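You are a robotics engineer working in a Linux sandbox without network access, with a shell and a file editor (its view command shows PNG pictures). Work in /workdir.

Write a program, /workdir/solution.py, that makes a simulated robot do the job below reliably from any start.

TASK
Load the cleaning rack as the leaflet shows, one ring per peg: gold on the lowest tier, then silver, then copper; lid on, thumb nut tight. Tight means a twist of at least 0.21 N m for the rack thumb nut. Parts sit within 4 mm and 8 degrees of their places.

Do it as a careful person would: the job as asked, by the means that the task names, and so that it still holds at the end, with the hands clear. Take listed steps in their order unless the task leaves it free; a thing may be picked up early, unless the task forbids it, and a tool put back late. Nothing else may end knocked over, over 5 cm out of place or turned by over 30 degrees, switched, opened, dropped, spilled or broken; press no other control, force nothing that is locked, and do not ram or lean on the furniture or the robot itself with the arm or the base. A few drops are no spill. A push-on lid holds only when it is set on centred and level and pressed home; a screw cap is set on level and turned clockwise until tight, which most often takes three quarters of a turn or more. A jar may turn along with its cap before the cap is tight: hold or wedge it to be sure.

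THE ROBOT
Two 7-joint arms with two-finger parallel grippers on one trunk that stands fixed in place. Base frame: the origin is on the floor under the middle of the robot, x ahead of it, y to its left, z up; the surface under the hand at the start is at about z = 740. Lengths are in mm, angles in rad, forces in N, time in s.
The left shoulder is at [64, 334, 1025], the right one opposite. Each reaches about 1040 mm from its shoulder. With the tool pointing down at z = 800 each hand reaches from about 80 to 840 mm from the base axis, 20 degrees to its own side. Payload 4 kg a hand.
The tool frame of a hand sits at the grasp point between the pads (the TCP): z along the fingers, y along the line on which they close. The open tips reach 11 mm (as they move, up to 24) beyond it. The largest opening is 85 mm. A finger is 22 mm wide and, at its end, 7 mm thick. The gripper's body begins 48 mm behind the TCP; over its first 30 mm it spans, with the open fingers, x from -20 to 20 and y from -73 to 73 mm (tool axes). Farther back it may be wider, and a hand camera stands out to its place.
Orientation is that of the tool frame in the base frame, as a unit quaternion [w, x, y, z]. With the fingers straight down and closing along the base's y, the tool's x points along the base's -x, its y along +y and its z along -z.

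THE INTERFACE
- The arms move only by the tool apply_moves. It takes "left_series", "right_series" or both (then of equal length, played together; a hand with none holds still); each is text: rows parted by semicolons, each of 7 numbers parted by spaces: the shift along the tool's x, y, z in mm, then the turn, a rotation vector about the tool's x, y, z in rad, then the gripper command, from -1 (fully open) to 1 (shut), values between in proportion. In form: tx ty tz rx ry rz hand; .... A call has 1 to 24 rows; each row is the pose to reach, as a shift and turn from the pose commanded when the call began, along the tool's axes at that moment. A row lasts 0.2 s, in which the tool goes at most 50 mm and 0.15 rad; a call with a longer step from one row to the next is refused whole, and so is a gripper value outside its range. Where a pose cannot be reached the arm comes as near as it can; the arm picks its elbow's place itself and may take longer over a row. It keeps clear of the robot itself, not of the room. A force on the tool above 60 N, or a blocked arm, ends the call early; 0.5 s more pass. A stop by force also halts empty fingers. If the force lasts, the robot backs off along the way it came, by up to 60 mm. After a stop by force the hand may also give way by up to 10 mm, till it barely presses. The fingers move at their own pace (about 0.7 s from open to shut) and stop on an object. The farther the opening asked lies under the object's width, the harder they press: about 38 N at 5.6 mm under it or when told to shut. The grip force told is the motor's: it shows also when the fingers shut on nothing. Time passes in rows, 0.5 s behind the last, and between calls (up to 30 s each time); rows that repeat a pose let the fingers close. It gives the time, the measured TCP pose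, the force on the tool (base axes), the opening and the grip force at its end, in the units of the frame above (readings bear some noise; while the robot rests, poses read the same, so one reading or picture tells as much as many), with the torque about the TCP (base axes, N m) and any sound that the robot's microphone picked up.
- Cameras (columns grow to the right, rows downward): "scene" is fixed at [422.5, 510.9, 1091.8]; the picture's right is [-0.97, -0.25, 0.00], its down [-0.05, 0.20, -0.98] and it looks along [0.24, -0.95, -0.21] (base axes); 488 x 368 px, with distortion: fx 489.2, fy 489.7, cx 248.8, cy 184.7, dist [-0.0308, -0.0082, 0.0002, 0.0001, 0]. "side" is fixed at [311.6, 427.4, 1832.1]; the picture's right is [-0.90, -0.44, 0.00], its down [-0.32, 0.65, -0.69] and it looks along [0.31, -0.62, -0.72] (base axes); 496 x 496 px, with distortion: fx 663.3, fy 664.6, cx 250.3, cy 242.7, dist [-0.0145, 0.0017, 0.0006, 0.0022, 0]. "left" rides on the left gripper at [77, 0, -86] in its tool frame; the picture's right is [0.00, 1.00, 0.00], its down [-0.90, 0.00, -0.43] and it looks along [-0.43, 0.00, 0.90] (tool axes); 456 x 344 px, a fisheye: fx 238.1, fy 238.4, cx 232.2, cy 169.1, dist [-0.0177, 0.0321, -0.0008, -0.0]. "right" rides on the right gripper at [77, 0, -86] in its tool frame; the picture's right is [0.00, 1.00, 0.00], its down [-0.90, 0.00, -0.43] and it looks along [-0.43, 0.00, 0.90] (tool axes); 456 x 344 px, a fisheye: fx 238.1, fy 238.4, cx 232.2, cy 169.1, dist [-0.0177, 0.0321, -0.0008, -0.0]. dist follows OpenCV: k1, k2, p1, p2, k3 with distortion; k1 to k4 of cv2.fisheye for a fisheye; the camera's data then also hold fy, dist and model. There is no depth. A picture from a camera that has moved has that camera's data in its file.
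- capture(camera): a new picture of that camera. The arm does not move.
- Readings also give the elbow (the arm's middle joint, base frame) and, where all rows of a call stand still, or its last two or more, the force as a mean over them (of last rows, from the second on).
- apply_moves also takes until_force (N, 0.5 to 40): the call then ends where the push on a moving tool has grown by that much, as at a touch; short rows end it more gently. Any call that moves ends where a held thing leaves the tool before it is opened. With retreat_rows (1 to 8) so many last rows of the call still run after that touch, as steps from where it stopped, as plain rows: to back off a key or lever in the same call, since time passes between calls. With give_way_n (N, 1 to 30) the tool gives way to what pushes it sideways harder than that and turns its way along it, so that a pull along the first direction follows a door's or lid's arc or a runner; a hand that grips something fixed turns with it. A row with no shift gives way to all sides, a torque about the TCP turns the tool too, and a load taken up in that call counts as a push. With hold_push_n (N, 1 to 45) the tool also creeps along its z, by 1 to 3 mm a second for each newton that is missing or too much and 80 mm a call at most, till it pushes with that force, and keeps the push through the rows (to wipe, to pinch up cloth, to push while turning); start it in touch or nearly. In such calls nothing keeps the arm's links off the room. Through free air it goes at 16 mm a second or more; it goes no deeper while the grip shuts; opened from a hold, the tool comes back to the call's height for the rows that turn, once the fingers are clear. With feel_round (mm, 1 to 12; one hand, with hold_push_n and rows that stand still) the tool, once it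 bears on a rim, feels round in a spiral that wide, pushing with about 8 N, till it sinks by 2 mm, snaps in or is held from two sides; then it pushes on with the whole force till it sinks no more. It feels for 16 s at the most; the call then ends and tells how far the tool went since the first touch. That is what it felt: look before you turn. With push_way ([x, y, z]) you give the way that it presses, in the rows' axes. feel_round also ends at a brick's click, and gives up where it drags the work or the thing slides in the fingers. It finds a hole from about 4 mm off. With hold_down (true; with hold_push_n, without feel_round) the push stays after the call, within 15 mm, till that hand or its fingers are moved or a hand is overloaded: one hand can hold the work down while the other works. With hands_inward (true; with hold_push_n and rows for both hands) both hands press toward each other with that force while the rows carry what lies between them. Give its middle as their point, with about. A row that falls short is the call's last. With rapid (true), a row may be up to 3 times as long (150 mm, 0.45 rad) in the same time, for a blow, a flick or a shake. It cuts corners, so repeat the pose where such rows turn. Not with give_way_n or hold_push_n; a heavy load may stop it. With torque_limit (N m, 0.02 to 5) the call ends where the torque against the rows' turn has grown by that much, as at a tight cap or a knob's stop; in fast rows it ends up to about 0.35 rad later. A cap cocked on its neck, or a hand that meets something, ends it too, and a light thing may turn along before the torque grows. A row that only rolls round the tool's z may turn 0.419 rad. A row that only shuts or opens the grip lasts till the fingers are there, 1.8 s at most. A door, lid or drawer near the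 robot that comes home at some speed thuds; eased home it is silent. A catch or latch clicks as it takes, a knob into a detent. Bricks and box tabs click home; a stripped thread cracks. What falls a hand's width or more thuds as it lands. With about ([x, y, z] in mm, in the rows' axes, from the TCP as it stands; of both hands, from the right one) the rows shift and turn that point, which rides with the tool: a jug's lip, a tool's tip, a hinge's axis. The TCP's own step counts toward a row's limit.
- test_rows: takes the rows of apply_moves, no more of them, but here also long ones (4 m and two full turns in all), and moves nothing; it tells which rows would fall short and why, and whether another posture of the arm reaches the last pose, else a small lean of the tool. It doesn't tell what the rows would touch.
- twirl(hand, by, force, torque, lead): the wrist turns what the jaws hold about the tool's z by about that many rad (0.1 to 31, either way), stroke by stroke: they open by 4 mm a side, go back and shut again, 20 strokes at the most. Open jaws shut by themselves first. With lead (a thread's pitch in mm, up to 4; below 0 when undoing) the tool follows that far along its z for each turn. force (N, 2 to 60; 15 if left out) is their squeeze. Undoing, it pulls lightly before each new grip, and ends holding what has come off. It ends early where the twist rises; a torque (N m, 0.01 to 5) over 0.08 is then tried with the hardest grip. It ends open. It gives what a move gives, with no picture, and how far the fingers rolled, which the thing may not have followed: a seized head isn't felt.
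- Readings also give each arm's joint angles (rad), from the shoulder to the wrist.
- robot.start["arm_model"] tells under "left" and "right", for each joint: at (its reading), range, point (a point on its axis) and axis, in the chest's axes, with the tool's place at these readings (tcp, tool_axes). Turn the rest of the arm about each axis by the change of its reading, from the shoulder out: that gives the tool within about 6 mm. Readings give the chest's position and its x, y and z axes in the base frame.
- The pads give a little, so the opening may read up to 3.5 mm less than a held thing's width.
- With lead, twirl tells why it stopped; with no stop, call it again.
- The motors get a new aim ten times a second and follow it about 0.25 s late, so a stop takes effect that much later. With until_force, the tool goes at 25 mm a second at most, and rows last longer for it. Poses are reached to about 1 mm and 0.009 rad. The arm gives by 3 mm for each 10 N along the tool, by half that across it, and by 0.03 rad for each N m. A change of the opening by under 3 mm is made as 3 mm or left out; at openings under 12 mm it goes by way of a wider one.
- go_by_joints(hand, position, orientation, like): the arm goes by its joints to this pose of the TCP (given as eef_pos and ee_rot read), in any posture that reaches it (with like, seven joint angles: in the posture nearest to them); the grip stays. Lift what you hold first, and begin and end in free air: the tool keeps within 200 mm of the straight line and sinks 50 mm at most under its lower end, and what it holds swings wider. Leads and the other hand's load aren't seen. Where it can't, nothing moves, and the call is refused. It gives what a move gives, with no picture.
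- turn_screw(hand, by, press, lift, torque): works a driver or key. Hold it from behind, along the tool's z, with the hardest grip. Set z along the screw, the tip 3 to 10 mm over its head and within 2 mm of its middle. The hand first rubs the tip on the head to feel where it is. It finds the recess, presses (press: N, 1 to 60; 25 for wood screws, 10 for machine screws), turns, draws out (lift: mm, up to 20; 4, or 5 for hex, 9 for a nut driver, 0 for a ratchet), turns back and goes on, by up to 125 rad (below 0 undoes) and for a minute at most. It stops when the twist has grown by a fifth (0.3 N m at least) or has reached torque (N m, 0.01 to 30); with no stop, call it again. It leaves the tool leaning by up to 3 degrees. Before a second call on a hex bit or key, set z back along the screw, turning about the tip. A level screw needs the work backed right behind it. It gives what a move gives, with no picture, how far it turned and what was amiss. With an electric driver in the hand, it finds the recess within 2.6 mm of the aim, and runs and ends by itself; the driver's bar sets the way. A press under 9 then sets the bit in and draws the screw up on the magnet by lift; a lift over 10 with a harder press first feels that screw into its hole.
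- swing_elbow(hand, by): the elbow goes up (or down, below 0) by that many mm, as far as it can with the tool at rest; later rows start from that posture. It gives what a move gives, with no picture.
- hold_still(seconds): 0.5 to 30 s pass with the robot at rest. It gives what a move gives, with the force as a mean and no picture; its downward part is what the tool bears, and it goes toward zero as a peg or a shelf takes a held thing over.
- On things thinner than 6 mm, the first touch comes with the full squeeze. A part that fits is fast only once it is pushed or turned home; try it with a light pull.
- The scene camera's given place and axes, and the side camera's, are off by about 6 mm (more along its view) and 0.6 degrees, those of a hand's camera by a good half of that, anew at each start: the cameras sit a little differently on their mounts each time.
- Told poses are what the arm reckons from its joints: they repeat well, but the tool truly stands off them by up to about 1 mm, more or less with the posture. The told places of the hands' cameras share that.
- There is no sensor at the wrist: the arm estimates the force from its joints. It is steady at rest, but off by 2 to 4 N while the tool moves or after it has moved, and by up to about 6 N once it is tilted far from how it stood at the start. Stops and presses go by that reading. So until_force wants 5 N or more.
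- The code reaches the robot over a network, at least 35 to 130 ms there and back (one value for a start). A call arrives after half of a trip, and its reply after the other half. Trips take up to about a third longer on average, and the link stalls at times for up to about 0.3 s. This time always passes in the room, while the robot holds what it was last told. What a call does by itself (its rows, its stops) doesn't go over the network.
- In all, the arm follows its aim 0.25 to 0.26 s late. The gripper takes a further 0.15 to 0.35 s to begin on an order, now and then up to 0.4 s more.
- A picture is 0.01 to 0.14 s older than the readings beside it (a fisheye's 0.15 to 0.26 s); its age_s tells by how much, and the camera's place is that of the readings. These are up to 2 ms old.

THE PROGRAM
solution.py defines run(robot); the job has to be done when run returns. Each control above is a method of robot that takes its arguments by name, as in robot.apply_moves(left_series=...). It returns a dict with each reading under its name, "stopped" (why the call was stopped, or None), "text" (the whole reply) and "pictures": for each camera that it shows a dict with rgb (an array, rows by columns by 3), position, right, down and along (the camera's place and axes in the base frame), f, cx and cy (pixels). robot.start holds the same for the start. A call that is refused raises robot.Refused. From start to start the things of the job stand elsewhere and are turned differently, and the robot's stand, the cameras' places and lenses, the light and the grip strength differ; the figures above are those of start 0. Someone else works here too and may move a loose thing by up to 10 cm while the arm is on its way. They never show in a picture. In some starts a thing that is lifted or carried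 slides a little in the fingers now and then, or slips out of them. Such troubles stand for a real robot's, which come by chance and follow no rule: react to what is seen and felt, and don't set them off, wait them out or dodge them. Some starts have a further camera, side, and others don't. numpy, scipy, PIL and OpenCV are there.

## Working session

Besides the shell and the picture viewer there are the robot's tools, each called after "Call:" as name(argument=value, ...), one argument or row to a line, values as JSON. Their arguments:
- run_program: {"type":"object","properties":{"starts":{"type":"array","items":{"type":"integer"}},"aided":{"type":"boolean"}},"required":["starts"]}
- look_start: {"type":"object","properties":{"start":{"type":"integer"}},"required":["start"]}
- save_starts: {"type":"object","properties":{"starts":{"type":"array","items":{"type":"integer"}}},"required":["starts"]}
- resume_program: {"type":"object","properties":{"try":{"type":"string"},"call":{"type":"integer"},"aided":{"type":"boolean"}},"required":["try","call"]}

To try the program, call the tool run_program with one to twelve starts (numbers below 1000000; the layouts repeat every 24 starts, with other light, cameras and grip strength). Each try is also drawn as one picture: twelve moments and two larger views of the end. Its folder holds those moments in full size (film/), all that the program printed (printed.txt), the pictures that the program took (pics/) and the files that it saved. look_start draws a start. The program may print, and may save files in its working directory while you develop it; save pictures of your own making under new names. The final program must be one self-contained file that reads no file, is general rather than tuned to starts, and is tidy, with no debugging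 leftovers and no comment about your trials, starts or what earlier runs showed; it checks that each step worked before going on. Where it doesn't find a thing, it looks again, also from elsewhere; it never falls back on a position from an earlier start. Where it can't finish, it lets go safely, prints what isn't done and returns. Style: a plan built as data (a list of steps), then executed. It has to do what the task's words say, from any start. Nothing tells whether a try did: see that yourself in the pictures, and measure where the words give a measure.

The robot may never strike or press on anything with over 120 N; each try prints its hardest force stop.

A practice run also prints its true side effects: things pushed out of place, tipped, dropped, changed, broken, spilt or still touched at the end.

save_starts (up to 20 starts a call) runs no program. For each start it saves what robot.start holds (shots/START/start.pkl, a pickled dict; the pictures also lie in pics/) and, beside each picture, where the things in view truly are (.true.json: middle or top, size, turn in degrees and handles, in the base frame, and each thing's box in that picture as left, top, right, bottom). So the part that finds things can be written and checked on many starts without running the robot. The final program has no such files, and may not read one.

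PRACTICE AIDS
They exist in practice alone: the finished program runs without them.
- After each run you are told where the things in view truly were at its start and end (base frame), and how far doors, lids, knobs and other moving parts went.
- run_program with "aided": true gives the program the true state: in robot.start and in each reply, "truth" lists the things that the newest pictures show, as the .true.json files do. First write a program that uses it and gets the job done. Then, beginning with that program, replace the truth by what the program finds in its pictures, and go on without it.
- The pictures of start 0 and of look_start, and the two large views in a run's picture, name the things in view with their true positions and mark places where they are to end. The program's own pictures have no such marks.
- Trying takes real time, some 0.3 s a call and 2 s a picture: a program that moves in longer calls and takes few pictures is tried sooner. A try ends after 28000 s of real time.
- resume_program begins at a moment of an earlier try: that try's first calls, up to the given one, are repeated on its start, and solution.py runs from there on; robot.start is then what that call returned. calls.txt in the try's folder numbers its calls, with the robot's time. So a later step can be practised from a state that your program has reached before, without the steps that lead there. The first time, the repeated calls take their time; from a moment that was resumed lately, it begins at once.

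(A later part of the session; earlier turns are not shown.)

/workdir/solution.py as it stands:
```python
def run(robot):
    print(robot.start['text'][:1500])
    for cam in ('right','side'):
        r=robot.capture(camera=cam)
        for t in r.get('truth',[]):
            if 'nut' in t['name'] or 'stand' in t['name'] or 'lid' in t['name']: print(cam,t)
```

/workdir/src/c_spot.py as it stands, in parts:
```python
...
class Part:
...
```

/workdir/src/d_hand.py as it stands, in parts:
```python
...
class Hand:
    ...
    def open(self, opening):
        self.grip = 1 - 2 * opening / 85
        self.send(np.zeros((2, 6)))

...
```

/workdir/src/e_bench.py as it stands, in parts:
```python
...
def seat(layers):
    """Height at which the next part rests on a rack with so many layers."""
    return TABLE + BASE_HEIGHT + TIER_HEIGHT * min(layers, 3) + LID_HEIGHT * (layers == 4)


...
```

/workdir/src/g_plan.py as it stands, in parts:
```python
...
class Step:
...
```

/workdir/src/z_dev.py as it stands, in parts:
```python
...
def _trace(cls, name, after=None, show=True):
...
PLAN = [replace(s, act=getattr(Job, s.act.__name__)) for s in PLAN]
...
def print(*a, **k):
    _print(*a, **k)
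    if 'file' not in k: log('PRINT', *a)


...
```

```bash
cd /workdir && sed -n 1,75p src/z_dev.py | cut -c1-220; f=$(ls -d runs/044_* | head -1); grep -n "thumb nut on the rod" $f/out.txt $f/moves.txt | head; 
```

```text
import sys, pickle, functools, traceback, time
np.set_printoptions(precision=1, suppress=True, linewidth=220)
DEV = dict(truth=[], clock=0.0, calls=0, depth=0, job=None, looks=0)
DROP = {}
RNG = np.random.default_rng()
KEYS = ('stand', 'tier', 'lid', 'nut', 'ring')


def _fmt(x):
    if isinstance(x, Part):
        t = _near(x)
        e = '' if t is None else ' e%s' % (x.place - at(t['centre'], t['foot_top_z'][0]))
        return '%s%s %.2f h%.1f t%.0f%s' % (x.metal or x.kind, x.place, x.score, x.higher, x.turn, e)
    if isinstance(x, (float, np.floating)): return '%.2f' % x
    if isinstance(x, (list, tuple)): return '(' + ', '.join(map(_fmt, x)) + ')'
    if isinstance(x, View): return 'v'
    if callable(x): return 'f'
    return str(x)


def _near(p):
    T = [t for t in DEV['truth'] if p.kind in t['name'] and any(k in t['name'] for k in ('rack', 'peg tier', 'plain'))]
    t = min(T, key=lambda t: np.linalg.norm(at(t['centre'], t['foot_top_z'][0]) - p.place), default=None)
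    return t if t and apart(t['centre'], p.place) < 25 else None


def log(*a):
    with open('out.txt', 'a') as f:
        print('%5.0f #%d' % (DEV['clock'], DEV['calls']), ' ' * DEV['depth'] + ' '.join(map(_fmt, a)), file=f)


class Proxy:
    def __init__(s, robot):
        s._r = robot; s.start = robot.start; s.Refused = robot.Refused; s.known = {}

    def __getattr__(s, name):
        def call(**kw):
            try:
                j = DEV['job']
                if j is None or j.load is None: DEV['fate'] = None
                elif DEV.get('fate') is None: DEV['fate'] = RNG.uniform(0, 50) if RNG.random() < DROP.get(j.load.kind, 0) else 1e9
                rows = kw.get('right_series', '').split(';')
                moving = name == 'apply_moves' and j.load is not None and any(float(x) for x in rows[-1].split()[:6]) and float(rows[-1].split()[6]) > 0.99
                if moving and DEV['fate'] < len(rows):
                    k = int(DEV['fate']) + 1; w = j.hand.opening
                    s._r.apply_moves(right_series=';'.join(rows[:k]))
                    s._r.apply_moves(right_series='0 0 0 0 0 0 %.3f' % (1 - 2 * (w + 5) / 85))
                    r = dict(s._r.apply_moves(right_series='0 0 0 0 0 0 1; 0 0 0 0 0 0 1')); r['stopped'] = 'INJECTED drop'; DEV['fate'] = 1e9
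                    DEV['calls'] += 2; log('DROP', j.load.kind, 'at', pose_of(r, 'right')[0] + pose_of(r, 'right')[1] @ j.load.place - at(j.rack.place, 740), DEV.get('tag'))
                else:
                    if moving: DEV['fate'] -= len(rows)
                    r = getattr(s._r, name)(**kw)
            except s._r.Refused as e:
                log('REFUSED', name, str(e)[:300]); raise
            DEV['calls'] += 1; DEV['clock'] = r.get('clock', DEV['clock'])
            if name == 'capture':
                DEV['truth'] = r.get('truth') or []
                h = DEV['job'].hand; pic = dict(r['pictures']['right']); pic['rgb'] = cv2.imencode('.png', pic['rgb'])[1]
                with open('looks.pkl', 'ab') as f:
                    pickle.dump(dict(tag=DEV.get('tag'), pic=pic, p=h.place, R=h.axes, w=h.opening, truth=DEV['truth'], mount=h.mount, call=DEV['calls']), f)
                DEV['looks'] += 1
            else:
                extra = [l[:200] for l in r['text'].split('\n') if l and not l.startswith(('left', 'right_', 'chest', 'clock', 'right joints', 'truth'))]
                p, R = pose_of(r, 'right')
                with open('moves.txt', 'a') as f:
                    print('%6.1f #%d' % (r['clock'], DEV['calls']), DEV.get('tag'), 'n', kw.get('right_series', '').count(';') + 1, p, 'h %.0f l %.0f' % (wrap(bearing(R[:, 0]) - radial(p)), np.degrees(np.arccos(min(1, -R
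                          'q', np.degrees(r['right_joint angles']).round().astype(int), 'f', np.array(r['right_contact_force']), 'mz', r['right_moment'][2], 'w', r['right_gripper_width'], r['right_gripper_force'],
                          {k: v for k, v in kw.items() if 'series' not in k and k not in ('push_way', 'like', 'position', 'orientation')} or '', r['stopped'] or '', extra or '', file=f)
                if (r['stopped'] and 'until_force' not in kw) or [l for l in extra if not l.startswith('stopped')]:
                    log('NOTE', r['stopped'] or '', str(extra)[:300])
            return r
        return call

runs/044_start3000/out.txt:174:  643 #334 == thumb nut on the rod
```

Call:
resume_program(
  try="050_start893127",
  call=381,
  aided=true,
)

```text
start 893127: the program ran to its end; ended at 731 s after 2 calls; force stops 0; side effects: rr knob on the floor; picture: runs/052_start893127/film.png
truly, at the start (base frame, mm): cleaning rack stand middle [743.0, -402.0, 807.0], turned -65.0 degrees; peg tier middle [558.0, -532.0, 756.0], turned 14.0 degrees; plain gold ring middle [640.0, -178.0, 760.0], turned -90.0 degrees; plain gold ring middle [695.0, -282.0, 760.0], turned -86.0 degrees; plain gold ring middle [750.0, -230.0, 760.0], turned -90.0 degrees; peg tier middle [690.0, -552.0, 756.0], turned -73.0 degrees; plain silver ring middle [640.0, -230.0, 760.0], turned -90.0 degrees; plain silver ring middle [695.0, -178.0, 760.0], turned -90.0 degrees; plain silver ring middle [750.0, -282.0, 760.0], turned -90.0 degrees; peg tier middle [820.0, -545.0, 756.0], turned -40.0 degrees; plain copper ring middle [640.0, -282.0, 760.0], turned -90.0 degrees; plain copper ring middle [695.0, -230.0, 760.0], turned -90.0 degrees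; plain copper ring middle [749.0, -178.0, 760.0], turned -95.0 degrees; rack lid middle [558.0, -380.0, 749.0], turned 156.0 degrees; rack thumb nut middle [528.0, -172.0, 749.0], turned 179.0 degrees; transformer cover middle [565.0, -720.0, 766.0], turned -90.0 degrees
truly, at the end (base frame, mm): cleaning rack stand middle [739.0, -400.0, 807.0], turned -67.0 degrees; peg tier middle [739.0, -400.0, 829.0], turned -38.0 degrees; plain gold ring middle [720.0, -424.0, 759.0], turned -85.0 degrees; plain gold ring middle [727.0, -371.0, 759.0], turned -158.0 degrees; peg tier middle [739.0, -400.0, 767.0], turned -157.0 degrees; plain silver ring middle [720.0, -426.0, 790.0], turned -36.0 degrees; plain silver ring middle [770.0, -402.0, 790.0], turned 85.0 degrees; plain silver ring middle [725.0, -372.0, 790.0], turned -154.0 degrees; peg tier middle [739.0, -400.0, 798.0], turned -156.0 degrees; plain copper ring middle [770.0, -403.0, 821.0], turned 36.0 degrees; plain copper ring middle [720.0, -425.0, 821.0], turned -85.0 degrees; plain copper ring middle [727.0, -371.0, 821.0], turned -168.0 degrees; rack lid middle [739.0, -400.0, 853.0], turned 143.0 degrees; rack thumb nut middle [412.0, -341.0, 513.0], turned 118.0 degrees; rack leaflet middle [989.0, -395.0, 873.0], turned -90.0 degrees; ring brush middle [745.0, -65.0, 779.0], turned -90.0 degrees
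clock: 730.3
left_eef_pos: [369.8, 279.9, 1030.4]
left_ee_rot: [0.0, 0.001, 1.0, 0.0]
left_contact_force: [0.6, -1.0, -0.8]
left_mean force: [0.64, -0.98, -0.72]
left_moment: [-0.02, 0.04, -0.09]
left_gripper_width: 85.2
left_gripper_force: 0.0
left_joint angles: [0.237, 0.04, 0.086, 1.873, -0.003, 1.229, 2.991]
left_elbow: [77.9, 331.0, 1445.0]
right_eef_pos: [732.5, -399.7, 900.3]
right_ee_rot: [0.016, 0.938, -0.043, 0.342]
right_contact_force: [-1.3, 0.5, 1.0]
right_mean force: [-1.31, 0.3, 0.53]
right_moment: [-0.01, 0.15, 0.05]
right_gripper_width: 46.0
right_gripper_force: 0.1
right_joint angles: [-0.133, 0.653, -0.035, 1.705, 0.108, 0.086, -0.084]
right_elbow: [312.1, -369.0, 1358.9]
right joints allow a turn about the tool's z of: [4.189, -4.189]
chest position: [-0.0, -0.1, 1024.8]
chest axes: [[1.0, 0.0, 0.0], [0.0, 1.0, 0.0], [0.0, 0.0, 1.0]]
heard: thud
right {'name': 'cleaning rack stand', 'centre': [739.0, -400.0, 807.0], 'size': [96.0, 96.0, 134.0], 'yaw': -67.0, 'tilt': 0, 'foot_top_z': [740.0, 874.0]}
right {'name': 'rack lid', 'centre': [739.0, -400.0, 853.0], 'size': [91.0, 91.0, 17.0], 'yaw': 143.0, 'tilt': 0, 'foot_top_z': [845.0, 862.0]}
right {'name': 'rack thumb nut', 'centre': [475.0, -358.0, 742.0], 'size': [30.0, 30.0, 18.0], 'yaw': 175.0, 'tilt': 97, 'foot_top_z': [720.0, 764.0]}
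side {'name': 'cleaning rack stand', 'centre': [739.0, -400.0, 807.0], 'size': [96.0, 96.0, 134.0], 'yaw': -67.0, 'tilt': 0, 'foot_top_z': [740.0, 874.0]}
side {'name': 'rack lid', 'centre': [739.0, -400.0, 853.0], 'size': [91.0, 91.0, 17.0], 'yaw': 143.0, 'tilt': 0, 'foot_top_z': [845.0, 862.0]}
side {'name': 'rack thumb nut', 'centre': [431.0, -346.0, 610.0], 'size': [30.0, 30.0, 18.0], 'yaw': -1.0, 'tilt': 87, 'foot_top_z': [589.0, 630.0]}
```

```bash
cd /workdir && sed -n 174,200p runs/044_start3000/out.txt | cut -c1-200; for r in runs/04[0-4]_*; do [ -f $r/moves.txt ] || continue; python3 - $r <<'E'
import sys,re
r=sys.argv[1]
out=open(r+'/out.txt').read().split('\n')
i=[k for k,l in enumerate(out) if '== thumb nut on the rod' in l]
j=[k for k,l in enumerate(out) if '== thumb nut tight' in l]
if not i or not j: sys.exit()
a=int(re.search(r'#(\d+)',out[i[0]]).group(1)); b=int(re.search(r'#(\d+)',out[j[0]]).group(1))
M=[l for l in open(r+'/moves.txt') if a<int(re.search(r'#(\d+)',l).group(1))<=b]
for l in M[-4:-2]:
    print(r[5:], re.sub(r' q \[.*?\]','',l.strip())[:170])
E
done
```

```text
  643 #334 == thumb nut on the rod
  650 #338    lower [ 0.4 -0.4] 19.44 True z 890.30
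  651 #339   pinch 7.60 
  657 #341   lower  15 True z 890.70
  661 #345   inspect L 4 lid[ 740.  -376.6  845. ] 0.81 h0.1 t58 e[-2.  -0.6  0. ] rod [-0.2  0.2] e [-2.2 -0.4] free 0 nut False
  661 #345  make_room
  664 #347   sight nut[ 563.3 -276.7  748. ] 0.85 h3.1 t0 e[-4.7 -1.7  8. ]
  673 #350   sight nut[ 566.1 -276.   740. ] 0.61 h1.9 t0 e[-1.9 -1.   0. ]
  673 #350  pinpoint True nut[ 566.1 -276.   740. ] 0.87 h16.8 t0 e[-1.9 -1.   0. ] swing 0.24 
  676 #352   lower [3.2 0.6] 33.45 True z 768.10
  678 #353  pinch 30.40 
  682 #356   inspect L 4 lid[ 740.1 -376.9  845. ] 0.80 h0.2 t58 e[-1.9 -0.9  0. ] rod [-0.3  0.2] e [-2.2 -0.6] free 0 nut False
  684 #358   regard nut[ 740.2 -376.3  917.9] 0.87 h16.8 t4 e[-1.8 -0.3 -0.1] hold [-12.6   0.3  26.2] tilt 1
  687 #359   lower [-0.4 -0.3] 38.90 True z 905.80
  690 #360   lower  12.20 False z 897.00
  693 #362  thread
  695 #364 inspect L 4 lid[ 739.8 -376.2  845. ] 0.77 h-0.5 t58 e[-2.2 -0.2  0. ] rod [0.1 0.6] e [-2.1 -0.7] free 0 nut True
  695 #364 == thumb nut tight
  877 #453 tighten turns 6.11 tightness 0.27
  880 #455 inspect L 4 lid[ 738.6 -377.6  845. ] 0.76 h-0.3 t56 e[-2.4 -0.6  0. ] rod [0.3 0.2] e [-2.  -1.4] free 0 nut True
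  883 #457 PRINT The rack is loaded and the nut took 0.27 N m.
  883 #457 END looks 93 cpu 17.62
043_start2018 875.0 #438 thread n 2 [ 735.2 -333.6  898.9] h -0 l 40 f [0.5 0.  2. ] mz -0.28 w 46.6 0.0
043_start2018 876.1 #439 thread n 3 [ 735.8 -334.1  940.6] h -0 l 40 f [ 0.8 -1.6  1.8] mz -0.15 w 46.6 0.0
043_start2026 766.5 #406 thread n 2 [ 709.9 -374.6  897.5] h -0 l 40 f [-2.4 -2.   2.1] mz -0.06 w 45.9 0.0
043_start2026 767.8 #407 thread n 3 [ 709.  -374.6  940.9] h -0 l 40 f [-2.2 -1.6  1.6] mz -0.05 w 45.9 0.0
043_start2030 728.9 #387 thread n 2 [ 733.4 -336.7  897.1] h -0 l 40 f [ 3.9 -0.9 -2.1] mz 0.27 w 46.1 0.1
043_start2030 730.0 #388 thread n 3 [ 733.8 -335.8  942. ] h -1 l 40 f [ 2.  -0.4 -0.7] mz 0.21 w 46.1 0.0
044_start3000 690.1 #360 thread n 13 [ 733.3 -375.4  897. ] h 0 l 40 f [-0.8  2.6  6.7] mz -0.11 w 30.4 23.0 {'until_force': 7}
044_start3000 691.9 #361 thread n 2 [ 733.2 -375.4  896.9] h 0 l 40 f [0.  1.1 2.1] mz -0.12 w 46.3 0.0
044_start3002 710.1 #369 thread n 13 [ 736.9 -331.9  900. ] h 0 l 40 f [-0.6  0.6  1.8] mz 0.09 w 30.4 42.2 {'until_force': 7} stopped in row 13 (right hand): the force on the tool cha
044_start3002 711.5 #370 thread n 2 [ 738.3 -332.5  900.2] h 0 l 40 f [ 0.1 -0.2  1.5] mz 0.07 w 46.8 0.3
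044_start3006 729.6 #380 thread n 2 [ 725.2 -393.3  896.2] h 0 l 40 f [0.4 1.9 0.9] mz -0.06 w 46.8 0.0
044_start3006 730.8 #381 thread n 3 [ 725.8 -393.8  942. ] h 0 l 40 f [1.2 3.8 0. ] mz -0.25 w 46.8 0.1
044_start3008 714.9 #365 thread n 2 [ 694.4 -358.7  896.4] h -1 l 41 f [1.7 2.2 0.6] mz -0.2 w 46.6 0.0
044_start3008 716.1 #366 thread n 3 [ 692.3 -357.   939.9] h -1 l 40 f [1.7 1.1 1.2] mz -0.11 w 46.6 0.2
044_start3010 704.6 #366 thread n 2 [ 715.6 -373.2  897.2] h -0 l 40 f [-0.2 -2.3  0.1] mz 0.14 w 46.1 0.0
044_start3010 705.8 #367 thread n 3 [ 715.  -373.7  941.1] h -0 l 40 f [ 0.2 -2.2 -0.4] mz 0.19 w 46.1 0.1
044_start3012 714.6 #367 thread n 2 [ 734.8 -372.9  897.8] h -0 l 40 f [-0.5  0.8  2.8] mz -0.15 w 47.2 0.1
044_start3012 715.8 #368 thread n 3 [ 734.6 -371.8  941.9] h -0 l 40 f [-1.6  1.1  2.6] mz -0.22 w 47.2 0.1
044_start3014 681.8 #358 thread n 14 [ 732.8 -342.8  900.3] h 0 l 40 f [-1.3 -0.2 -0.1] mz -0.06 w 29.9 45.3 {'until_force': 7} stopped in row 14 (right hand): the force on the tool ch
044_start3014 683.1 #359 thread n 2 [ 733.  -342.8  900.7] h 0 l 40 f [-0.8 -0.1  0.1] mz -0.07 w 46.0 0.1
044_start3016 717.0 #368 thread n 2 [ 736.  -374.9  897.9] h 0 l 40 f [-2.7  0.6 -0.8] mz 0.01 w 46.5 0.0
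044_start3016 718.2 #369 thread n 3 [ 735.8 -374.9  941.5] h 0 l 40 f [-1.3  0.7 -1.7] mz -0.26 w 46.5 0.1
044_start3018 733.7 #390 thread n 13 [ 731.1 -438.4  897.7] h -0 l 40 f [-1.9 -0.2 -3.8] mz 0.25 w 30.0 38.7 {'until_force': 7} stopped in row 13 (right hand): the force on the tool ch
044_start3018 735.0 #391 thread n 2 [ 731.4 -438.9  900.5] h 0 l 40 f [0.  0.4 1.2] mz 0.08 w 46.0 0.0
044_start3020 673.4 #363 thread n 13 [ 726.3 -449.   898.6] h 0 l 40 f [-2.   1.1 -1.2] mz 0.1 w 30.4 29.9 {'until_force': 7} stopped in row 13 (right hand): the force on the tool chan
044_start3020 674.9 #364 thread n 2 [ 727.3 -450.2  898.5] h 0 l 40 f [-0.2 -0.5 -1.7] mz 0.08 w 46.0 0.2
044_start3022 686.9 #364 thread n 13 [ 735.3 -347.4  897.6] h -0 l 40 f [-1.5 -0.8 -4. ] mz 0.08 w 30.4 21.1 {'until_force': 7} stopped in row 13 (right hand): the force on the tool ch
044_start3022 688.2 #365 thread n 2 [ 735.5 -346.7  900.2] h -0 l 40 f [-0.6 -0.1  0. ] mz 0.03 w 46.5 0.1
```

```bash
cd /workdir && python3 - <<'E'
import re
L=[l.split() for l in open('runs/050_start73114/calls.txt')]
t=[float(l[1]) for l in L]; 
caps=[i for i,l in enumerate(L) if l[3]=='capture']
print([(L[i][0],t[i]) for i in caps[-18:]])
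import numpy as np
d=np.diff([0]+t)
a=[i for i,j in zip(caps,caps[1:]) if j-i>30]
for s in a:
    e=caps[caps.index(s)+1]
    print('from',s+1,'to',e+1,' '.join('%.1f'%x for x in d[s+1:e]))
E
sed -n 75,171p src/z_dev.py | cut -c1-200
```

```text
[('348', 680.7), ('350', 682.8), ('358', 698.5), ('360', 701.3), ('363', 709.5), ('369', 718.9), ('371', 720.9), ('378', 733.2), ('588', 1050.5), ('593', 1057.5), ('595', 1060.0), ('597', 1062.3), ('599', 1065.1), ('601', 1067.5), ('603', 1070.2), ('605', 1072.8), ('607', 1075.5), ('908', 1397.9)]
from 378 to 588 1.2 1.6 3.0 3.0 1.6 1.5 7.0 1.0 2.1 5.4 2.0 1.5 7.1 1.1 1.9 5.3 1.6 1.4 7.1 1.0 1.8 5.3 1.6 1.5 7.2 1.1 1.8 5.4 1.5 1.4 7.0 1.1 1.8 5.3 1.7 1.4 7.0 1.0 1.9 5.4 1.6 1.5 7.0 1.1 1.8 5.4 2.1 1.5 4.7 0.9 0.9 0.8 0.9 0.9 0.9 0.8 0.9 0.9 0.9 0.9 0.9 1.0 1.8 5.3 1.9 1.5 0.9 0.8 1.0 0.8 1.0 1.0 0.9 0.9 1.0 0.9 0.8 0.9 0.9 0.9 1.1 0.8 0.9 0.8 0.9 0.8 0.9 0.8 0.9 0.9 0.9 0.9 0.8 0.8 0.9 0.8 1.9 3.8 1.4 1.4 0.9 0.9 0.9 0.8 0.9 1.0 0.8 0.9 0.8 0.8 0.9 0.8 0.8 0.9 0.9 0.8 0.9 0.8 0.9 0.9 0.8 1.9 2.3 1.5 1.4 0.9 1.1 0.9 0.8 0.9 0.9 0.9 0.9 0.9 1.0 0.8 0.9 0.8 0.8 0.9 0.9 0.9 0.8 0.9 1.8 2.3 1.5 1.4 1.1 1.0 0.9 0.9 0.8 0.9 0.8 0.9 1.0 0.9 0.9 0.8 1.9 2.1 2.0 1.4 0.9 0.8 0.9 0.9 1.0 0.8 0.9 0.9 0.9 0.9 0.9 0.8 0.9 0.9 0.8 0.9 0.8 0.9 1.8 2.2 1.5 1.4 0.9 0.8 0.9 0.8 1.0 0.8 0.9 0.8 0.9 0.8 0.9 0.9 0.8 0.9 0.8 0.9 0.9 0.9 0.8 1.9 1.2 1.0 3.1
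from 607 to 908 1.6 1.6 3.0 3.0 1.7 1.4 0.9 0.9 0.9 0.8 0.9 0.9 0.8 0.9 0.9 0.8 0.9 0.8 0.9 0.9 1.1 0.8 0.9 2.0 2.4 1.4 1.5 1.1 0.9 0.8 0.9 0.8 0.8 0.9 0.8 0.9 0.8 0.9 0.8 0.9 0.9 0.9 0.8 0.9 0.8 0.9 0.8 1.8 2.3 1.7 1.4 0.9 0.9 0.9 0.9 0.8 0.8 0.9 1.0 1.0 0.8 1.0 1.8 2.5 1.6 1.4 0.9 0.9 0.8 0.8 0.9 0.9 0.9 0.8 0.9 1.2 0.8 0.9 0.9 1.8 2.4 1.5 1.4 0.9 0.9 0.9 1.1 0.9 0.9 0.8 0.9 0.8 0.8 0.9 0.8 0.9 0.8 0.9 0.8 0.9 0.8 0.9 0.8 0.9 0.8 0.9 1.9 2.1 1.7 1.5 1.0 0.8 0.9 0.8 0.9 0.9 0.8 1.0 0.8 0.9 0.8 0.9 1.1 0.9 1.0 0.9 1.9 2.3 1.6 1.4 1.0 0.8 0.9 0.8 0.9 1.8 1.2 1.7 1.4 1.2 0.9 0.8 0.9 0.9 0.8 0.9 0.9 0.8 0.9 0.8 0.9 0.8 0.9 0.8 0.8 0.9 0.9 0.9 0.8 0.8 1.1 1.9 2.2 1.7 1.4 0.9 0.9 0.8 0.9 1.0 0.8 0.8 1.0 0.8 0.9 0.8 0.9 0.8 0.8 0.9 0.9 0.9 0.8 1.0 0.9 0.8 0.9 1.8 2.3 1.7 1.4 1.1 0.9 0.9 0.8 1.0 0.8 1.0 0.9 0.9 0.8 1.1 0.9 0.9 0.8 0.9 0.8 1.8 2.3 1.6 1.4 0.9 1.0 0.9 0.9 0.8 0.8 1.0 0.8 0.9 0.9 0.8 1.0 0.8 0.9 0.8 0.9 0.9 0.8 0.8 1.9 2.3 1.6 1.5 0.9 1.0 0.8 0.9 0.8 0.8 1.2 0.8 0.9 0.8 0.9 0.9 0.8 0.9 0.9 0.9 2.0 2.3 1.4 1.5 1.0 0.9 0.8 0.8 0.9 0.9 0.8 1.0 0.9 0.8 0.8 0.9 0.8 0.9 0.8 0.8 1.1 0.8 0.9 0.9 0.9 0.9 0.9 2.1 2.3 1.6 1.5 0.8 1.0 0.8 0.9 0.8 0.9 0.8 0.8 1.0 0.8 0.9 0.8 0.9 0.8 0.8 1.7 1.3 1.0 3.6


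def _trace(cls, name, after=None, show=True):
    fn = getattr(cls, name)

    @functools.wraps(fn)
    def wrapped(self, *a, **k):
        old = DEV.get('tag'); DEV['tag'] = name if cls is Job and name not in ('sight',) else old
        DEV['depth'] += 1
        try:
            r = fn(self, *a, **k)
        finally:
            DEV['depth'] -= 1; DEV['tag'] = old
        if show: log(name, *(after(self, r, *a) if after else (*a, '->', r)))
        return r
    setattr(cls, name, wrapped)


def _rod(j):
    t = [t for t in DEV['truth'] if 'rack stand' in t['name']]
    return (j.rod - t[0]['centre'])[:2] if t else ''


def _rackstate(j):
    return [(t['name'].split()[-2 if 'ring' in t['name'] else -1], t['foot_top_z'][0], t['yaw'], t['tilt']) for t in DEV['truth'] if apart(t['centre'], j.rack.place) < 40][-4:]


_trace(Job, 'survey', lambda j, r: ('rack', j.rack, [(p.metal or p.kind, int(p.place[0]), int(p.place[1]), round(float(p.score), 1)) for p in j.loose]))
_trace(Job, 'calibrate', lambda j, r: (j.hand.mount[:3], 1000 * j.hand.mount[3:]))
_trace(Job, 'sight', lambda j, r, *a: (r,))
_trace(Job, 'inspect', lambda j, r, *a: ('L', j.layers, j.rack, 'rod', (j.rod - j.rack.place)[:2], 'e', _rod(j), 'free', len(j.free_pegs), 'nut', j.nut_on, *[('STRAY', p) for p in j.loose if j.is_stra
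_trace(Job, 'pinpoint', lambda j, r, p, g: (r, p, 'swing', wrap(g.heading - radial(p.place)), 'wall' * bool(g.aside)))
_trace(Job, 'regard', lambda j, r, *a: (replace(j.load, place=j.underside()), 'hold', j.load.place, 'tilt', (_near(replace(j.load, place=j.underside())) or {}).get('tilt')))
_trace(Job, 'pinch', lambda j, r, *a: (j.hand.opening, 'touched %.1f' % r if r else ''))
_trace(Hand, 'lower', lambda h, r, d, *a: (np.array(a[2])[:2] if a[2:] else '', d, r, 'z', h.place[2]))
for _n in ('put_down', 'recover', 'turn_top', 'make_room', 'thread'): _trace(Job, _n, lambda j, r, *a: ())
for _n in ('stack', 'load_peg', 'start_nut', 'make_ready', 'withdraw', 'line_up'): _trace(Job, _n, show=False)
_trace(Hand, 'unwind', lambda h, r: (np.degrees(h.joints).round(),))
_trace(Job, 'tighten', lambda j, r: ('turns', j.turns, 'tightness', j.tightness))
PLAN = [replace(s, act=getattr(Job, s.act.__name__)) for s in PLAN]
_carry_out, _run, _print, _init = carry_out, run, print, Job.__init__


def _newinit(self, robot):
    _init(self, robot); DEV['job'] = self
    if RESUME: RESUME(self)


Job.__init__ = _newinit


def carry_out(job, step):
    log('==', step.goal)
    with open('states.pkl', 'ab') as f:
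        pickle.dump((step.goal, DEV['calls'], {k: ([vars(p) for p in v] if k == 'loose' else vars(v) if isinstance(v, Part) else v) for k, v in vars(job).items() if k not in ('robot', 'hand')}, job.ha
    return _carry_out(job, step)


def print(*a, **k):
    _print(*a, **k)
    if 'file' not in k: log('PRINT', *a)


def run(robot):
    t = time.process_time()
    try:
        _run(Proxy(robot))
    except Exception:
        log('CRASH', traceback.format_exc()); raise
    log('END looks', DEV['looks'], 'cpu', time.process_time() - t)


RESUME = None


def _plant(job, metal, r, a):
    job.bring_forward(job.nearest_peg()); job.fetch('ring', metal); job.inspect()
    swing = job.nearest_peg(); heading = radial(job.rack.place) + swing + a
    h = radial(job.rack.place) + np.clip(swing + a, -60, 60)
    job.carry(job.rack.place - r * spoke(heading) + (PLATE + 50) * UP, h)
    job.hand.lower(42, 3, 5)
    job.let_go(6)
    job.survey(); job.inspect()


def _shove(self, x, y):
    self.inspect(); hand = self.hand; spot = np.array([x, y, 0.])
    self.pinch(at(self.rod, seat(4) + 2), Grasp(radial(self.rod), 2 * ROD_RADIUS))
    lifted = hand.place + 14 * UP
    hand.follow((lifted, hand.axes), (lifted, hand.axes), (lifted + at(spot - self.rod, 0), hand.axes), step=5)
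    hand.lower(15, 2, 7); self.let_go(); self.survey()


def _hide(job):
    job.fetch('ring', 'gold'); hand = job.hand; axes = attitude(10, LEAN)
    hand.travel(np.array([772., -412., 775.]) - axes @ job.load.place, axes); hand.lower(38, 4, 7); job.let_go(8)
    _shove(job, 700, -402); job.inspect()
```

View /workdir/runs/050_start73114/film.png

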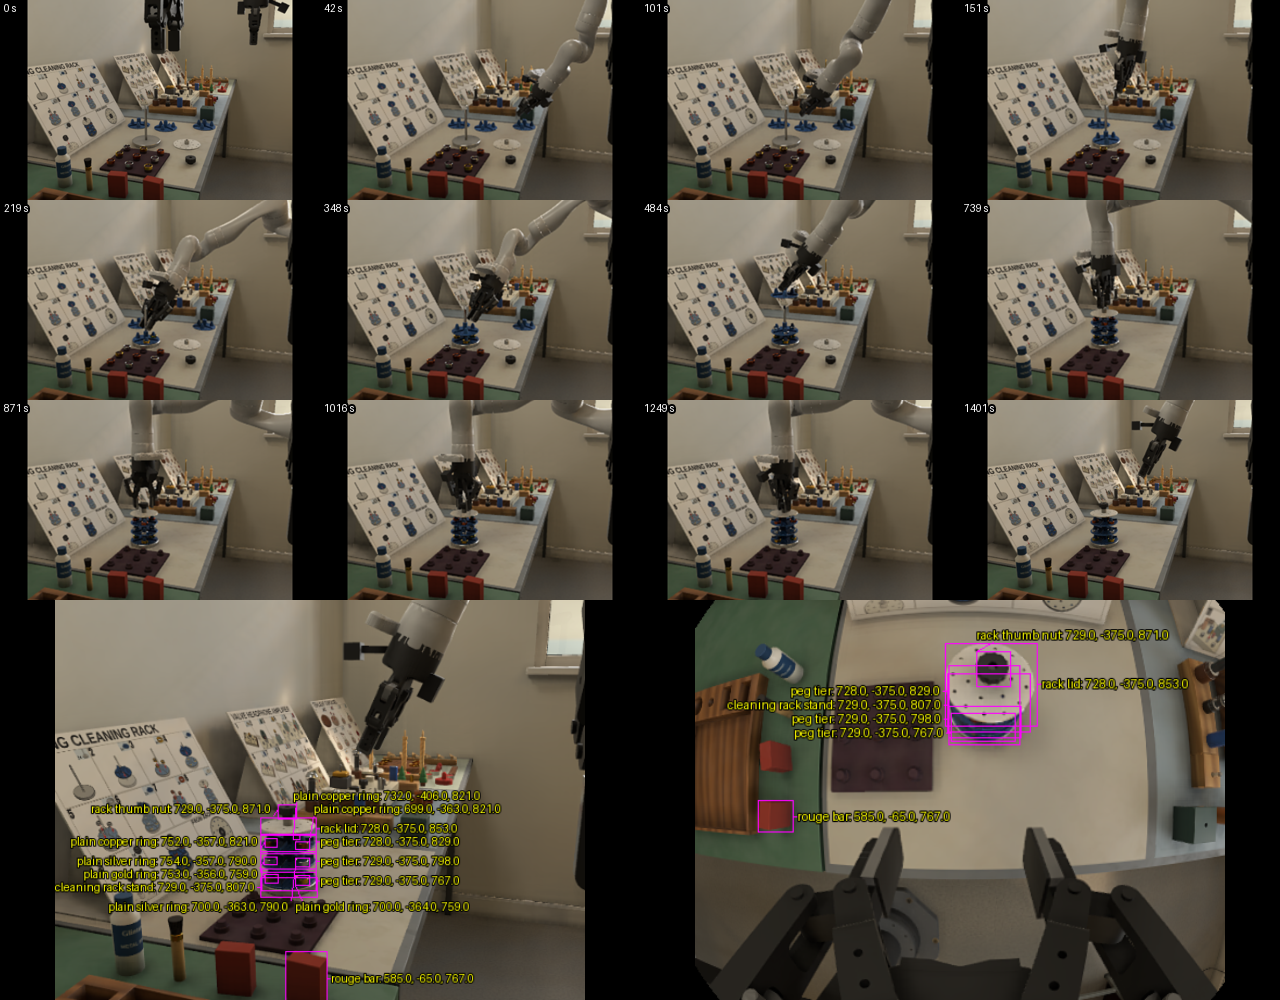

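```bash
cd /workdir && grep -n -B1 -A12 "^class Part" src/*.py | head -30; python3 tools/build.py && cat >> solution.py <<'E'

def RESUME(job):
    job.layers, job.nut_on = 4, True
    job.rod = job.hand.place.copy(); job.hand.grip = 1 - 90 / 85
    job.rack = Part('lid', at(job.rod, seat(3)), 1.0)
    PLAN[:] = [Step('thumb nut tight', Job.tighten)]
E
sed -n 378,384p runs/050_start73114/calls.txt
```

```text
src/c_spot.py-3-@dataclass(eq=False)
src/c_spot.py:4:class Part:
src/c_spot.py-5-    kind: str
src/c_spot.py-6-    place: np.ndarray  # middle of the underside
src/c_spot.py-7-    score: float
src/c_spot.py-8-    slant: np.ndarray  # line of sight
src/c_spot.py-9-    higher: float = 0.0  # how much higher than its place its apparent size puts it
src/c_spot.py-10-    turn: float = 0.0  # bearing of a peg, or of an inner hole of the lid
src/c_spot.py-11-    metal: str = None
src/c_spot.py-12-
src/c_spot.py-13-    def at_height(self, z):
src/c_spot.py-14-        return self.place + self.slant * (z - self.place[2])
src/c_spot.py-15-
src/c_spot.py-16-
dev 1287 lines
378 733.2 s capture
379 734.4 s apply_moves
380 736.0 s apply_moves
381 739.0 s apply_moves
382 742.0 s apply_moves
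383 743.6 s apply_moves
384 745.1 s apply_moves
```

```bash
cd /workdir && python3 tools/build.py && cat >> solution.py <<'E'

def RESUME(job):
    job.layers, job.nut_on = 4, True
    job.rod = job.hand.place.copy(); job.hand.grip = 1 - 90 / 85
    job.rack = Part('lid', at(job.rod, seat(3)), 1.0, UP)
    travel = job.hand.travel
    def once(*a): job.hand.travel = travel
    job.hand.travel = once
    PLAN[:] = [Step('thumb nut tight', Job.tighten)]
_trace(Job, 'stroke', lambda j, r, i: ('idle', i, 'twist', r, 'turns', j.turns, 'z', j.hand.place[2], 'w', j.hand.opening))
E
```

```text
dev 1287 lines
```

Call:
resume_program(
  try="050_start73114",
  call=381,
  aided=true,
)

```text
start 73114: the program ran to its end; ended at 1049 s after 204 calls; force stops 0; side effects: none; picture: runs/053_start73114/film.png
truly, at the start (base frame, mm): cleaning rack stand middle [722.0, -375.0, 807.0], turned -140.0 degrees; peg tier middle [560.0, -605.0, 756.0], turned 54.0 degrees; plain gold ring middle [640.0, -178.0, 760.0], turned -90.0 degrees; plain gold ring middle [695.0, -282.0, 760.0], turned -90.0 degrees; plain gold ring middle [750.0, -230.0, 760.0], turned -90.0 degrees; peg tier middle [705.0, -545.0, 756.0], turned -65.0 degrees; plain silver ring middle [640.0, -230.0, 760.0], turned -90.0 degrees; plain silver ring middle [695.0, -178.0, 760.0], turned -90.0 degrees; plain silver ring middle [750.0, -282.0, 760.0], turned -90.0 degrees; peg tier middle [820.0, -545.0, 756.0], turned -40.0 degrees; plain copper ring middle [640.0, -282.0, 760.0], turned -90.0 degrees; plain copper ring middle [695.0, -230.0, 760.0], turned -90.0 degrees; plain copper ring middle [750.0, -178.0, 760.0], turned -90.0 degrees; rack lid middle [587.0, -404.0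, 749.0], turned -96.0 degrees; rack thumb nut middle [547.0, -273.0, 749.0], turned -131.0 degrees; rouge bar middle [585.0, -65.0, 767.0], turned -96.0 degrees
truly, at the end (base frame, mm): cleaning rack stand middle [728.0, -376.0, 807.0], turned -171.0 degrees; peg tier middle [727.0, -376.0, 829.0], turned -65.0 degrees; plain gold ring middle [730.0, -345.0, 759.0], turned 179.0 degrees; plain gold ring middle [754.0, -394.0, 759.0], turned 52.0 degrees; plain gold ring middle [701.0, -389.0, 759.0], turned -65.0 degrees; peg tier middle [728.0, -376.0, 767.0], turned 174.0 degrees; plain silver ring middle [731.0, -345.0, 790.0], turned -177.0 degrees; plain silver ring middle [754.0, -394.0, 790.0], turned 59.0 degrees; plain silver ring middle [700.0, -389.0, 790.0], turned -21.0 degrees; peg tier middle [728.0, -376.0, 798.0], turned 174.0 degrees; plain copper ring middle [699.0, -390.0, 821.0], turned -110.0 degrees; plain copper ring middle [753.0, -394.0, 821.0], turned 58.0 degrees; plain copper ring middle [730.0, -346.0, 821.0], turned 130.0 degrees; rack lid middle [727.0, -376.0, 853.0], turned -126.0 degrees; rack thumb nut middle [728.0, -376.0, 871.0], turned 155.0 degrees; rouge bar middle [585.0, -65.0, 767.0], turned -96.0 degrees
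The rack is loaded and the nut took 0.23 N m.
```

```bash
cd /workdir && cut -c1-150 runs/053_start73114/out.txt; sed -e 's/ q \[[^]]*\]//' -e "s/{'hold_push_n': 8.0}//" runs/053_start73114/moves.txt | sed -n '40,112p' | cut -c1-125
```

```text
    0 #0 == thumb nut tight
  754 #6  stroke idle 0.02 twist 0.04 turns 0.72 z 888.60 w 30.00
  773 #12  stroke idle 0.05 twist 0.03 turns 1.45 z 882.90 w 30.00
  793 #20  stroke idle 0.01 twist 0.09 turns 2.18 z 884.00 w 30.00
  811 #26  stroke idle 0.04 twist 0.01 turns 2.90 z 883.60 w 30.00
  830 #32  stroke idle 0.06 twist 0.01 turns 3.64 z 882.70 w 30.40
  848 #38  stroke idle 0.07 twist -0.00 turns 4.37 z 883.80 w 30.00
  866 #44  stroke idle 0.07 twist 0.03 turns 5.10 z 883.90 w 30.00
  891 #60  stroke idle 0.07 twist -0.07 turns 5.82 z 884.10 w 30.40
  925 #91  stroke idle 0.06 twist 0.19 turns 6.29 z 877.70 w 30.00
  950 #113  stroke idle 0.05 twist 0.17 turns 6.48 z 878.60 w 30.00
  970 #132  stroke idle 0.07 twist 0.32 turns 6.62 z 880.00 w 30.00
  993 #155  stroke idle 0.07 twist 0.14 turns 6.86 z 878.80 w 30.00
 1023 #184  stroke idle 0.07 twist 0.16 turns 7.13 z 878.50 w 30.00
 1040 #199  stroke idle 0.07 twist 0.15 turns 7.34 z 880.00 w 30.00
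 1044 #202 tighten turns 7.34 tightness 0.23
 1048 #204 PRINT The rack is loaded and the nut took 0.23 N m.
 1048 #204 END looks 0 cpu 0.58
 855.0 #40 tighten n 13 [ 727.  -374.3  885. ] h 131 l 0 f [-0.3 -0.4  1.7] mz -0.01 w 45.6 0.0   
 856.6 #41 tighten n 2 [ 727.7 -374.   885.4] h 131 l 0 f [2.7 1.7 3.3] mz 0.12 w 30.0 25.6   
 858.0 #42 stroke n 4 [ 727.9 -374.   885.3] h 131 l 0 f [1.4 1.9 8.4] mz 0.14 w 30.0 24.9   
 865.1 #43 stroke n 22 [ 727.8 -372.3  884. ] h -115 l 0 f [0.6 2.1 7.5] mz 0.19 w 30.0 24.8   
 866.1 #44 stroke n 2 [ 728.1 -372.5  883.9] h -131 l 0 f [1.2 1.9 6.4] mz 0.11 w 30.0 24.7   
 868.0 #45 tighten n 2 [ 728.1 -372.5  883.9] h -131 l 0 f [0.  0.5 0.8] mz 0.04 w 44.9 0.2   
 873.3 #46 tighten n 13 [ 726.5 -374.2  885.1] h 132 l 0 f [-0.1  0.1  0.2] mz 0.15 w 44.9 0.1   
 875.4 #47 tighten n 2 [ 727.2 -373.   885.7] h 132 l 0 f [1.2 2.7 1.5] mz 0.06 w 30.4 24.8   
 876.9 #48 stroke n 4 [ 727.3 -373.   885.7] h 132 l 0 f [-0.7  3.   7.8] mz 0.05 w 30.4 25.1   
 881.4 #49 stroke n 14 [ 727.5 -373.3  884.7] h -20 l 0 f [-0.8  1.7  6.7] mz 0.19 w 30.4 24.6   
 882.3 #50 stroke n 1 [ 727.5 -373.3  884.7] h -30 l 0 f [-0.8  1.6  8.2] mz 0.14 w 30.4 24.9   
 883.2 #51 stroke n 1 [ 727.4 -373.3  884.6] h -39 l 0 f [-1.6  2.6  9.3] mz 0.19 w 30.4 25.2   
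 884.2 #52 stroke n 1 [ 727.4 -373.3  884.5] h -49 l 0 f [-1.6  1.7  8. ] mz 0.09 w 30.4 25.1   
 885.1 #53 stroke n 1 [ 727.4 -373.3  884.4] h -59 l 0 f [0.3 2.9 6.9] mz 0.18 w 30.4 24.6   
 886.0 #54 stroke n 1 [ 727.5 -373.3  884.4] h -69 l 0 f [-1.6  2.   7.6] mz -0.01 w 30.4 25.2   
 886.9 #55 stroke n 1 [ 727.4 -373.3  884.3] h -79 l 0 f [-2.6  2.8  7.9] mz 0.13 w 30.4 24.6   
 887.8 #56 stroke n 1 [ 727.4 -373.4  884.2] h -88 l 0 f [-1.2  3.1  7.6] mz -0.19 w 30.4 24.7   
 888.6 #57 stroke n 1 [ 727.4 -373.4  884.3] h -98 l 0 f [-1.4  3.   8.6] mz 0.03 w 30.4 25.2   
 889.5 #58 stroke n 1 [ 727.4 -373.4  884.3] h -108 l 0 f [-1.6  2.8  7.6] mz -0.02 w 30.4 25.0   
 890.4 #59 stroke n 1 [ 727.4 -373.4  884.2] h -118 l 0 f [-2.3  2.8  7.9] mz -0.01 w 30.4 25.5   
 891.3 #60 stroke n 1 [ 727.4 -373.4  884.1] h -127 l 0 f [-0.8  1.6  7.9] mz 0.15 w 30.4 25.2   
 893.2 #61 tighten n 2 [ 727.4 -373.4  884.1] h -127 l 0 f [ 0.1 -0.1  1.3] mz 0.14 w 44.9 0.1   
 898.4 #62 tighten n 13 [ 727.1 -374.9  884.4] h 131 l 0 f [0.2 1.7 1.8] mz 0.06 w 44.9 0.1   
 899.8 #63 tighten n 2 [ 727.7 -373.8  884.7] h 131 l 0 f [2.5 1.5 2.3] mz -0.03 w 30.0 25.0   
 901.3 #64 stroke n 4 [ 727.9 -373.8  884.6] h 131 l 0 f [2.2 2.1 8. ] mz -0.06 w 30.0 24.7   
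 902.2 #65 stroke n 1 [ 727.8 -373.9  884.5] h 121 l 0 f [1.9 1.3 6.7] mz -0.03 w 30.0 25.3   
 903.0 #66 stroke n 1 [ 727.7 -373.9  884.4] h 112 l 0 f [1.6 0.1 7.4] mz 0.23 w 30.0 25.2   
 903.9 #67 stroke n 1 [ 727.5 -374.   884.4] h 102 l 0 f [1.  1.9 8.3] mz 0.12 w 30.0 24.8   
 904.9 #68 stroke n 1 [ 727.4 -374.   884.3] h 92 l 0 f [0.6 0.5 6.9] mz 0.05 w 30.0 24.7   
 905.7 #69 stroke n 1 [ 727.3 -374.   884.3] h 82 l 0 f [1.5 0.2 9. ] mz 0.08 w 30.0 24.8   
 906.6 #70 stroke n 1 [ 727.2 -373.9  884.2] h 73 l 0 f [-1.3  0.1  6.8] mz 0.15 w 30.0 24.3   
 907.5 #71 stroke n 1 [ 727.2 -374.   884.1] h 63 l 0 f [-3.5  0.5 10.6] mz 0.1 w 30.0 24.6   
 908.4 #72 stroke n 1 [ 727.1 -373.9  884.1] h 54 l 0 f [-2.2 -0.1  8.9] mz 0.15 w 30.0 25.1   
 909.3 #73 stroke n 1 [ 727.  -373.7  884.1] h 44 l 0 f [-1.9  0.8  6.3] mz 0.27 w 30.0 25.3   
 910.1 #74 stroke n 1 [ 727.1 -373.6  884. ] h 42 l 0 f [-2.1 -0.1  6.7] mz 0.08 w 30.0 25.0   
 911.0 #75 stroke n 1 [ 727.2 -373.3  883.2] h 32 l 0 f [-1.7  1.2  8.2] mz 0.25 w 30.4 25.2   
 911.9 #76 stroke n 1 [ 727.  -373.5  882.6] h 22 l 0 f [-1.8  1.7  7.6] mz 0.34 w 30.0 24.3   
 913.0 #77 stroke n 1 [ 727.2 -373.4  882.5] h 20 l 0 f [0.2 1.3 6.4] mz 0.27 w 30.0 24.8   
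 913.8 #78 stroke n 1 [ 727.2 -373.4  882.3] h 18 l 0 f [-1.2  0.6  7.6] mz 0.33 w 29.5 24.6   
 914.6 #79 stroke n 1 [ 727.1 -373.4  882.2] h 16 l 0 f [-0.9  1.8  8.3] mz 0.28 w 30.0 24.7   
 915.5 #80 stroke n 1 [ 727.1 -373.4  882.1] h 15 l 0 f [-1.2  1.5  8. ] mz 0.3 w 30.0 24.8   
 916.3 #81 stroke n 1 [ 727.5 -373.2  881.9] h 12 l 0 f [-0.3  0.4  7.6] mz 0.46 w 30.0 25.0   
 917.1 #82 stroke n 1 [ 727.5 -373.2  881.8] h 10 l 0 f [-0.6  0.6  7.2] mz 0.17 w 30.0 24.7   
 918.0 #83 stroke n 1 [ 727.6 -373.2  881.6] h 8 l 0 f [-0.6  1.4  7.7] mz 0.24 w 30.4 24.5   
 918.8 #84 stroke n 1 [ 727.5 -373.1  881.2] h 6 l 0 f [-0.4  0.9  8.7] mz 0.46 w 30.4 24.9   
 919.7 #85 stroke n 1 [ 727.4 -373.1  881. ] h 4 l 0 f [0.  1.5 6.7] mz 0.18 w 30.4 24.6   
 920.6 #86 stroke n 1 [ 727.4 -373.1  880.8] h 2 l 0 f [-1.2  0.2  7.4] mz 0.13 w 30.4 24.7   
 921.5 #87 stroke n 1 [ 727.  -373.1  880.3] h -8 l 0 f [0.1 0.4 6.7] mz 0.18 w 29.5 25.1   
 922.4 #88 stroke n 1 [ 727.1 -372.8  879.6] h -17 l 0 f [-1.9  1.5  5.5] mz 0.19 w 30.4 25.1   
 923.3 #89 stroke n 1 [ 727.4 -372.9  878.5] h -27 l 0 f [-0.9  1.2  6.6] mz 0.19 w 30.0 24.7   
 924.2 #90 stroke n 1 [ 727.5 -373.2  878. ] h -37 l 0 f [-0.4  1.4  7.6] mz 0.42 w 30.0 25.2   
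 925.0 #91 stroke n 1 [ 727.6 -373.2  877.7] h -39 l 0 f [0.3 1.5 6.9] mz 0.31 w 30.0 24.5   
 926.9 #92 tighten n 2 [ 727.6 -373.2  877.7] h -39 l 0 f [0.5 0.7 1.7] mz 0.07 w 44.9 0.1   
 930.7 #93 tighten n 9 [ 727.2 -374.   885.4] h 139 l 0 f [-0.1 -0.9  0.6] mz -0.01 w 44.9 0.1   
 932.4 #94 tighten n 2 [ 727.9 -373.4  885.6] h 138 l 0 f [2.  0.4 0.7] mz -0.17 w 30.4 24.8   
 933.8 #95 stroke n 4 [ 727.9 -373.3  885.6] h 138 l 0 f [ 0.1 -0.3  8. ] mz -0.17 w 30.4 24.4   
 934.7 #96 stroke n 1 [ 727.7 -373.2  884.3] h 129 l 0 f [0.1 1.9 6.5] mz 0.35 w 30.0 24.9   
 935.5 #97 stroke n 1 [ 727.9 -373.3  884.1] h 127 l 0 f [-0.1  1.1  8.3] mz 0.19 w 30.0 24.2   
 936.6 #98 stroke n 1 [ 727.9 -373.3  883.9] h 125 l 0 f [2.7 0.7 6.5] mz 0.12 w 30.0 24.3   
 937.5 #99 stroke n 1 [ 727.8 -373.3  882.7] h 115 l 0 f [0.1 0.5 7.2] mz 0.37 w 30.4 24.9   
 938.3 #100 stroke n 1 [ 727.8 -373.3  882.5] h 113 l 0 f [0.9 0.3 6.4] mz 0.34 w 30.4 24.3   
 939.2 #101 stroke n 1 [ 727.8 -373.4  882.3] h 111 l 0 f [0.5 1.6 6.9] mz 0.23 w 30.4 24.9   
 940.1 #102 stroke n 1 [ 727.8 -373.6  882.2] h 109 l 0 f [-0.6  1.3 10.4] mz 0.09 w 30.0 24.6   
 941.1 #103 stroke n 1 [ 727.6 -373.5  881.4] h 100 l 0 f [3.2 0.6 5.2] mz 0.37 w 30.0 24.3   
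 942.0 #104 stroke n 1 [ 727.6 -373.7  881.3] h 98 l 0 f [1.2 0.5 7.3] mz 0.3 w 30.0 24.5   
 942.8 #105 stroke n 1 [ 727.6 -373.6  881. ] h 95 l 0 f [1.9 2.  6.1] mz 0.3 w 30.0 24.8   
 943.7 #106 stroke n 1 [ 727.3 -373.7  880.7] h 93 l 0 f [1.1 0.  8. ] mz 0.21 w 30.4 24.8   
 944.5 #107 stroke n 1 [ 727.3 -373.7  880.4] h 91 l 0 f [1.3 0.6 7. ] mz 0.22 w 30.4 24.8   
 945.3 #108 stroke n 1 [ 727.3 -373.8  880.2] h 90 l 0 f [0.5 0.6 7.8] mz 0.33 w 30.4 25.0   
 946.3 #109 stroke n 1 [ 727.4 -373.9  880.3] h 87 l 0 f [0.5 0.4 8.1] mz 0.19 w 30.4 24.3   
 947.1 #110 stroke n 1 [ 727.4 -373.9  880. ] h 85 l 0 f [-0.1  1.3  6.5] mz 0.37 w 30.0 25.1   
 947.9 #111 stroke n 1 [ 727.4 -374.   879.8] h 83 l 0 f [-1.2  0.6  7.2] mz 0.04 w 30.0 25.1   
 948.8 #112 stroke n 1 [ 727.5 -373.9  879.4] h 82 l 0 f [-0.4  1.1  7.7] mz 0.15 w 30.0 24.8   
```

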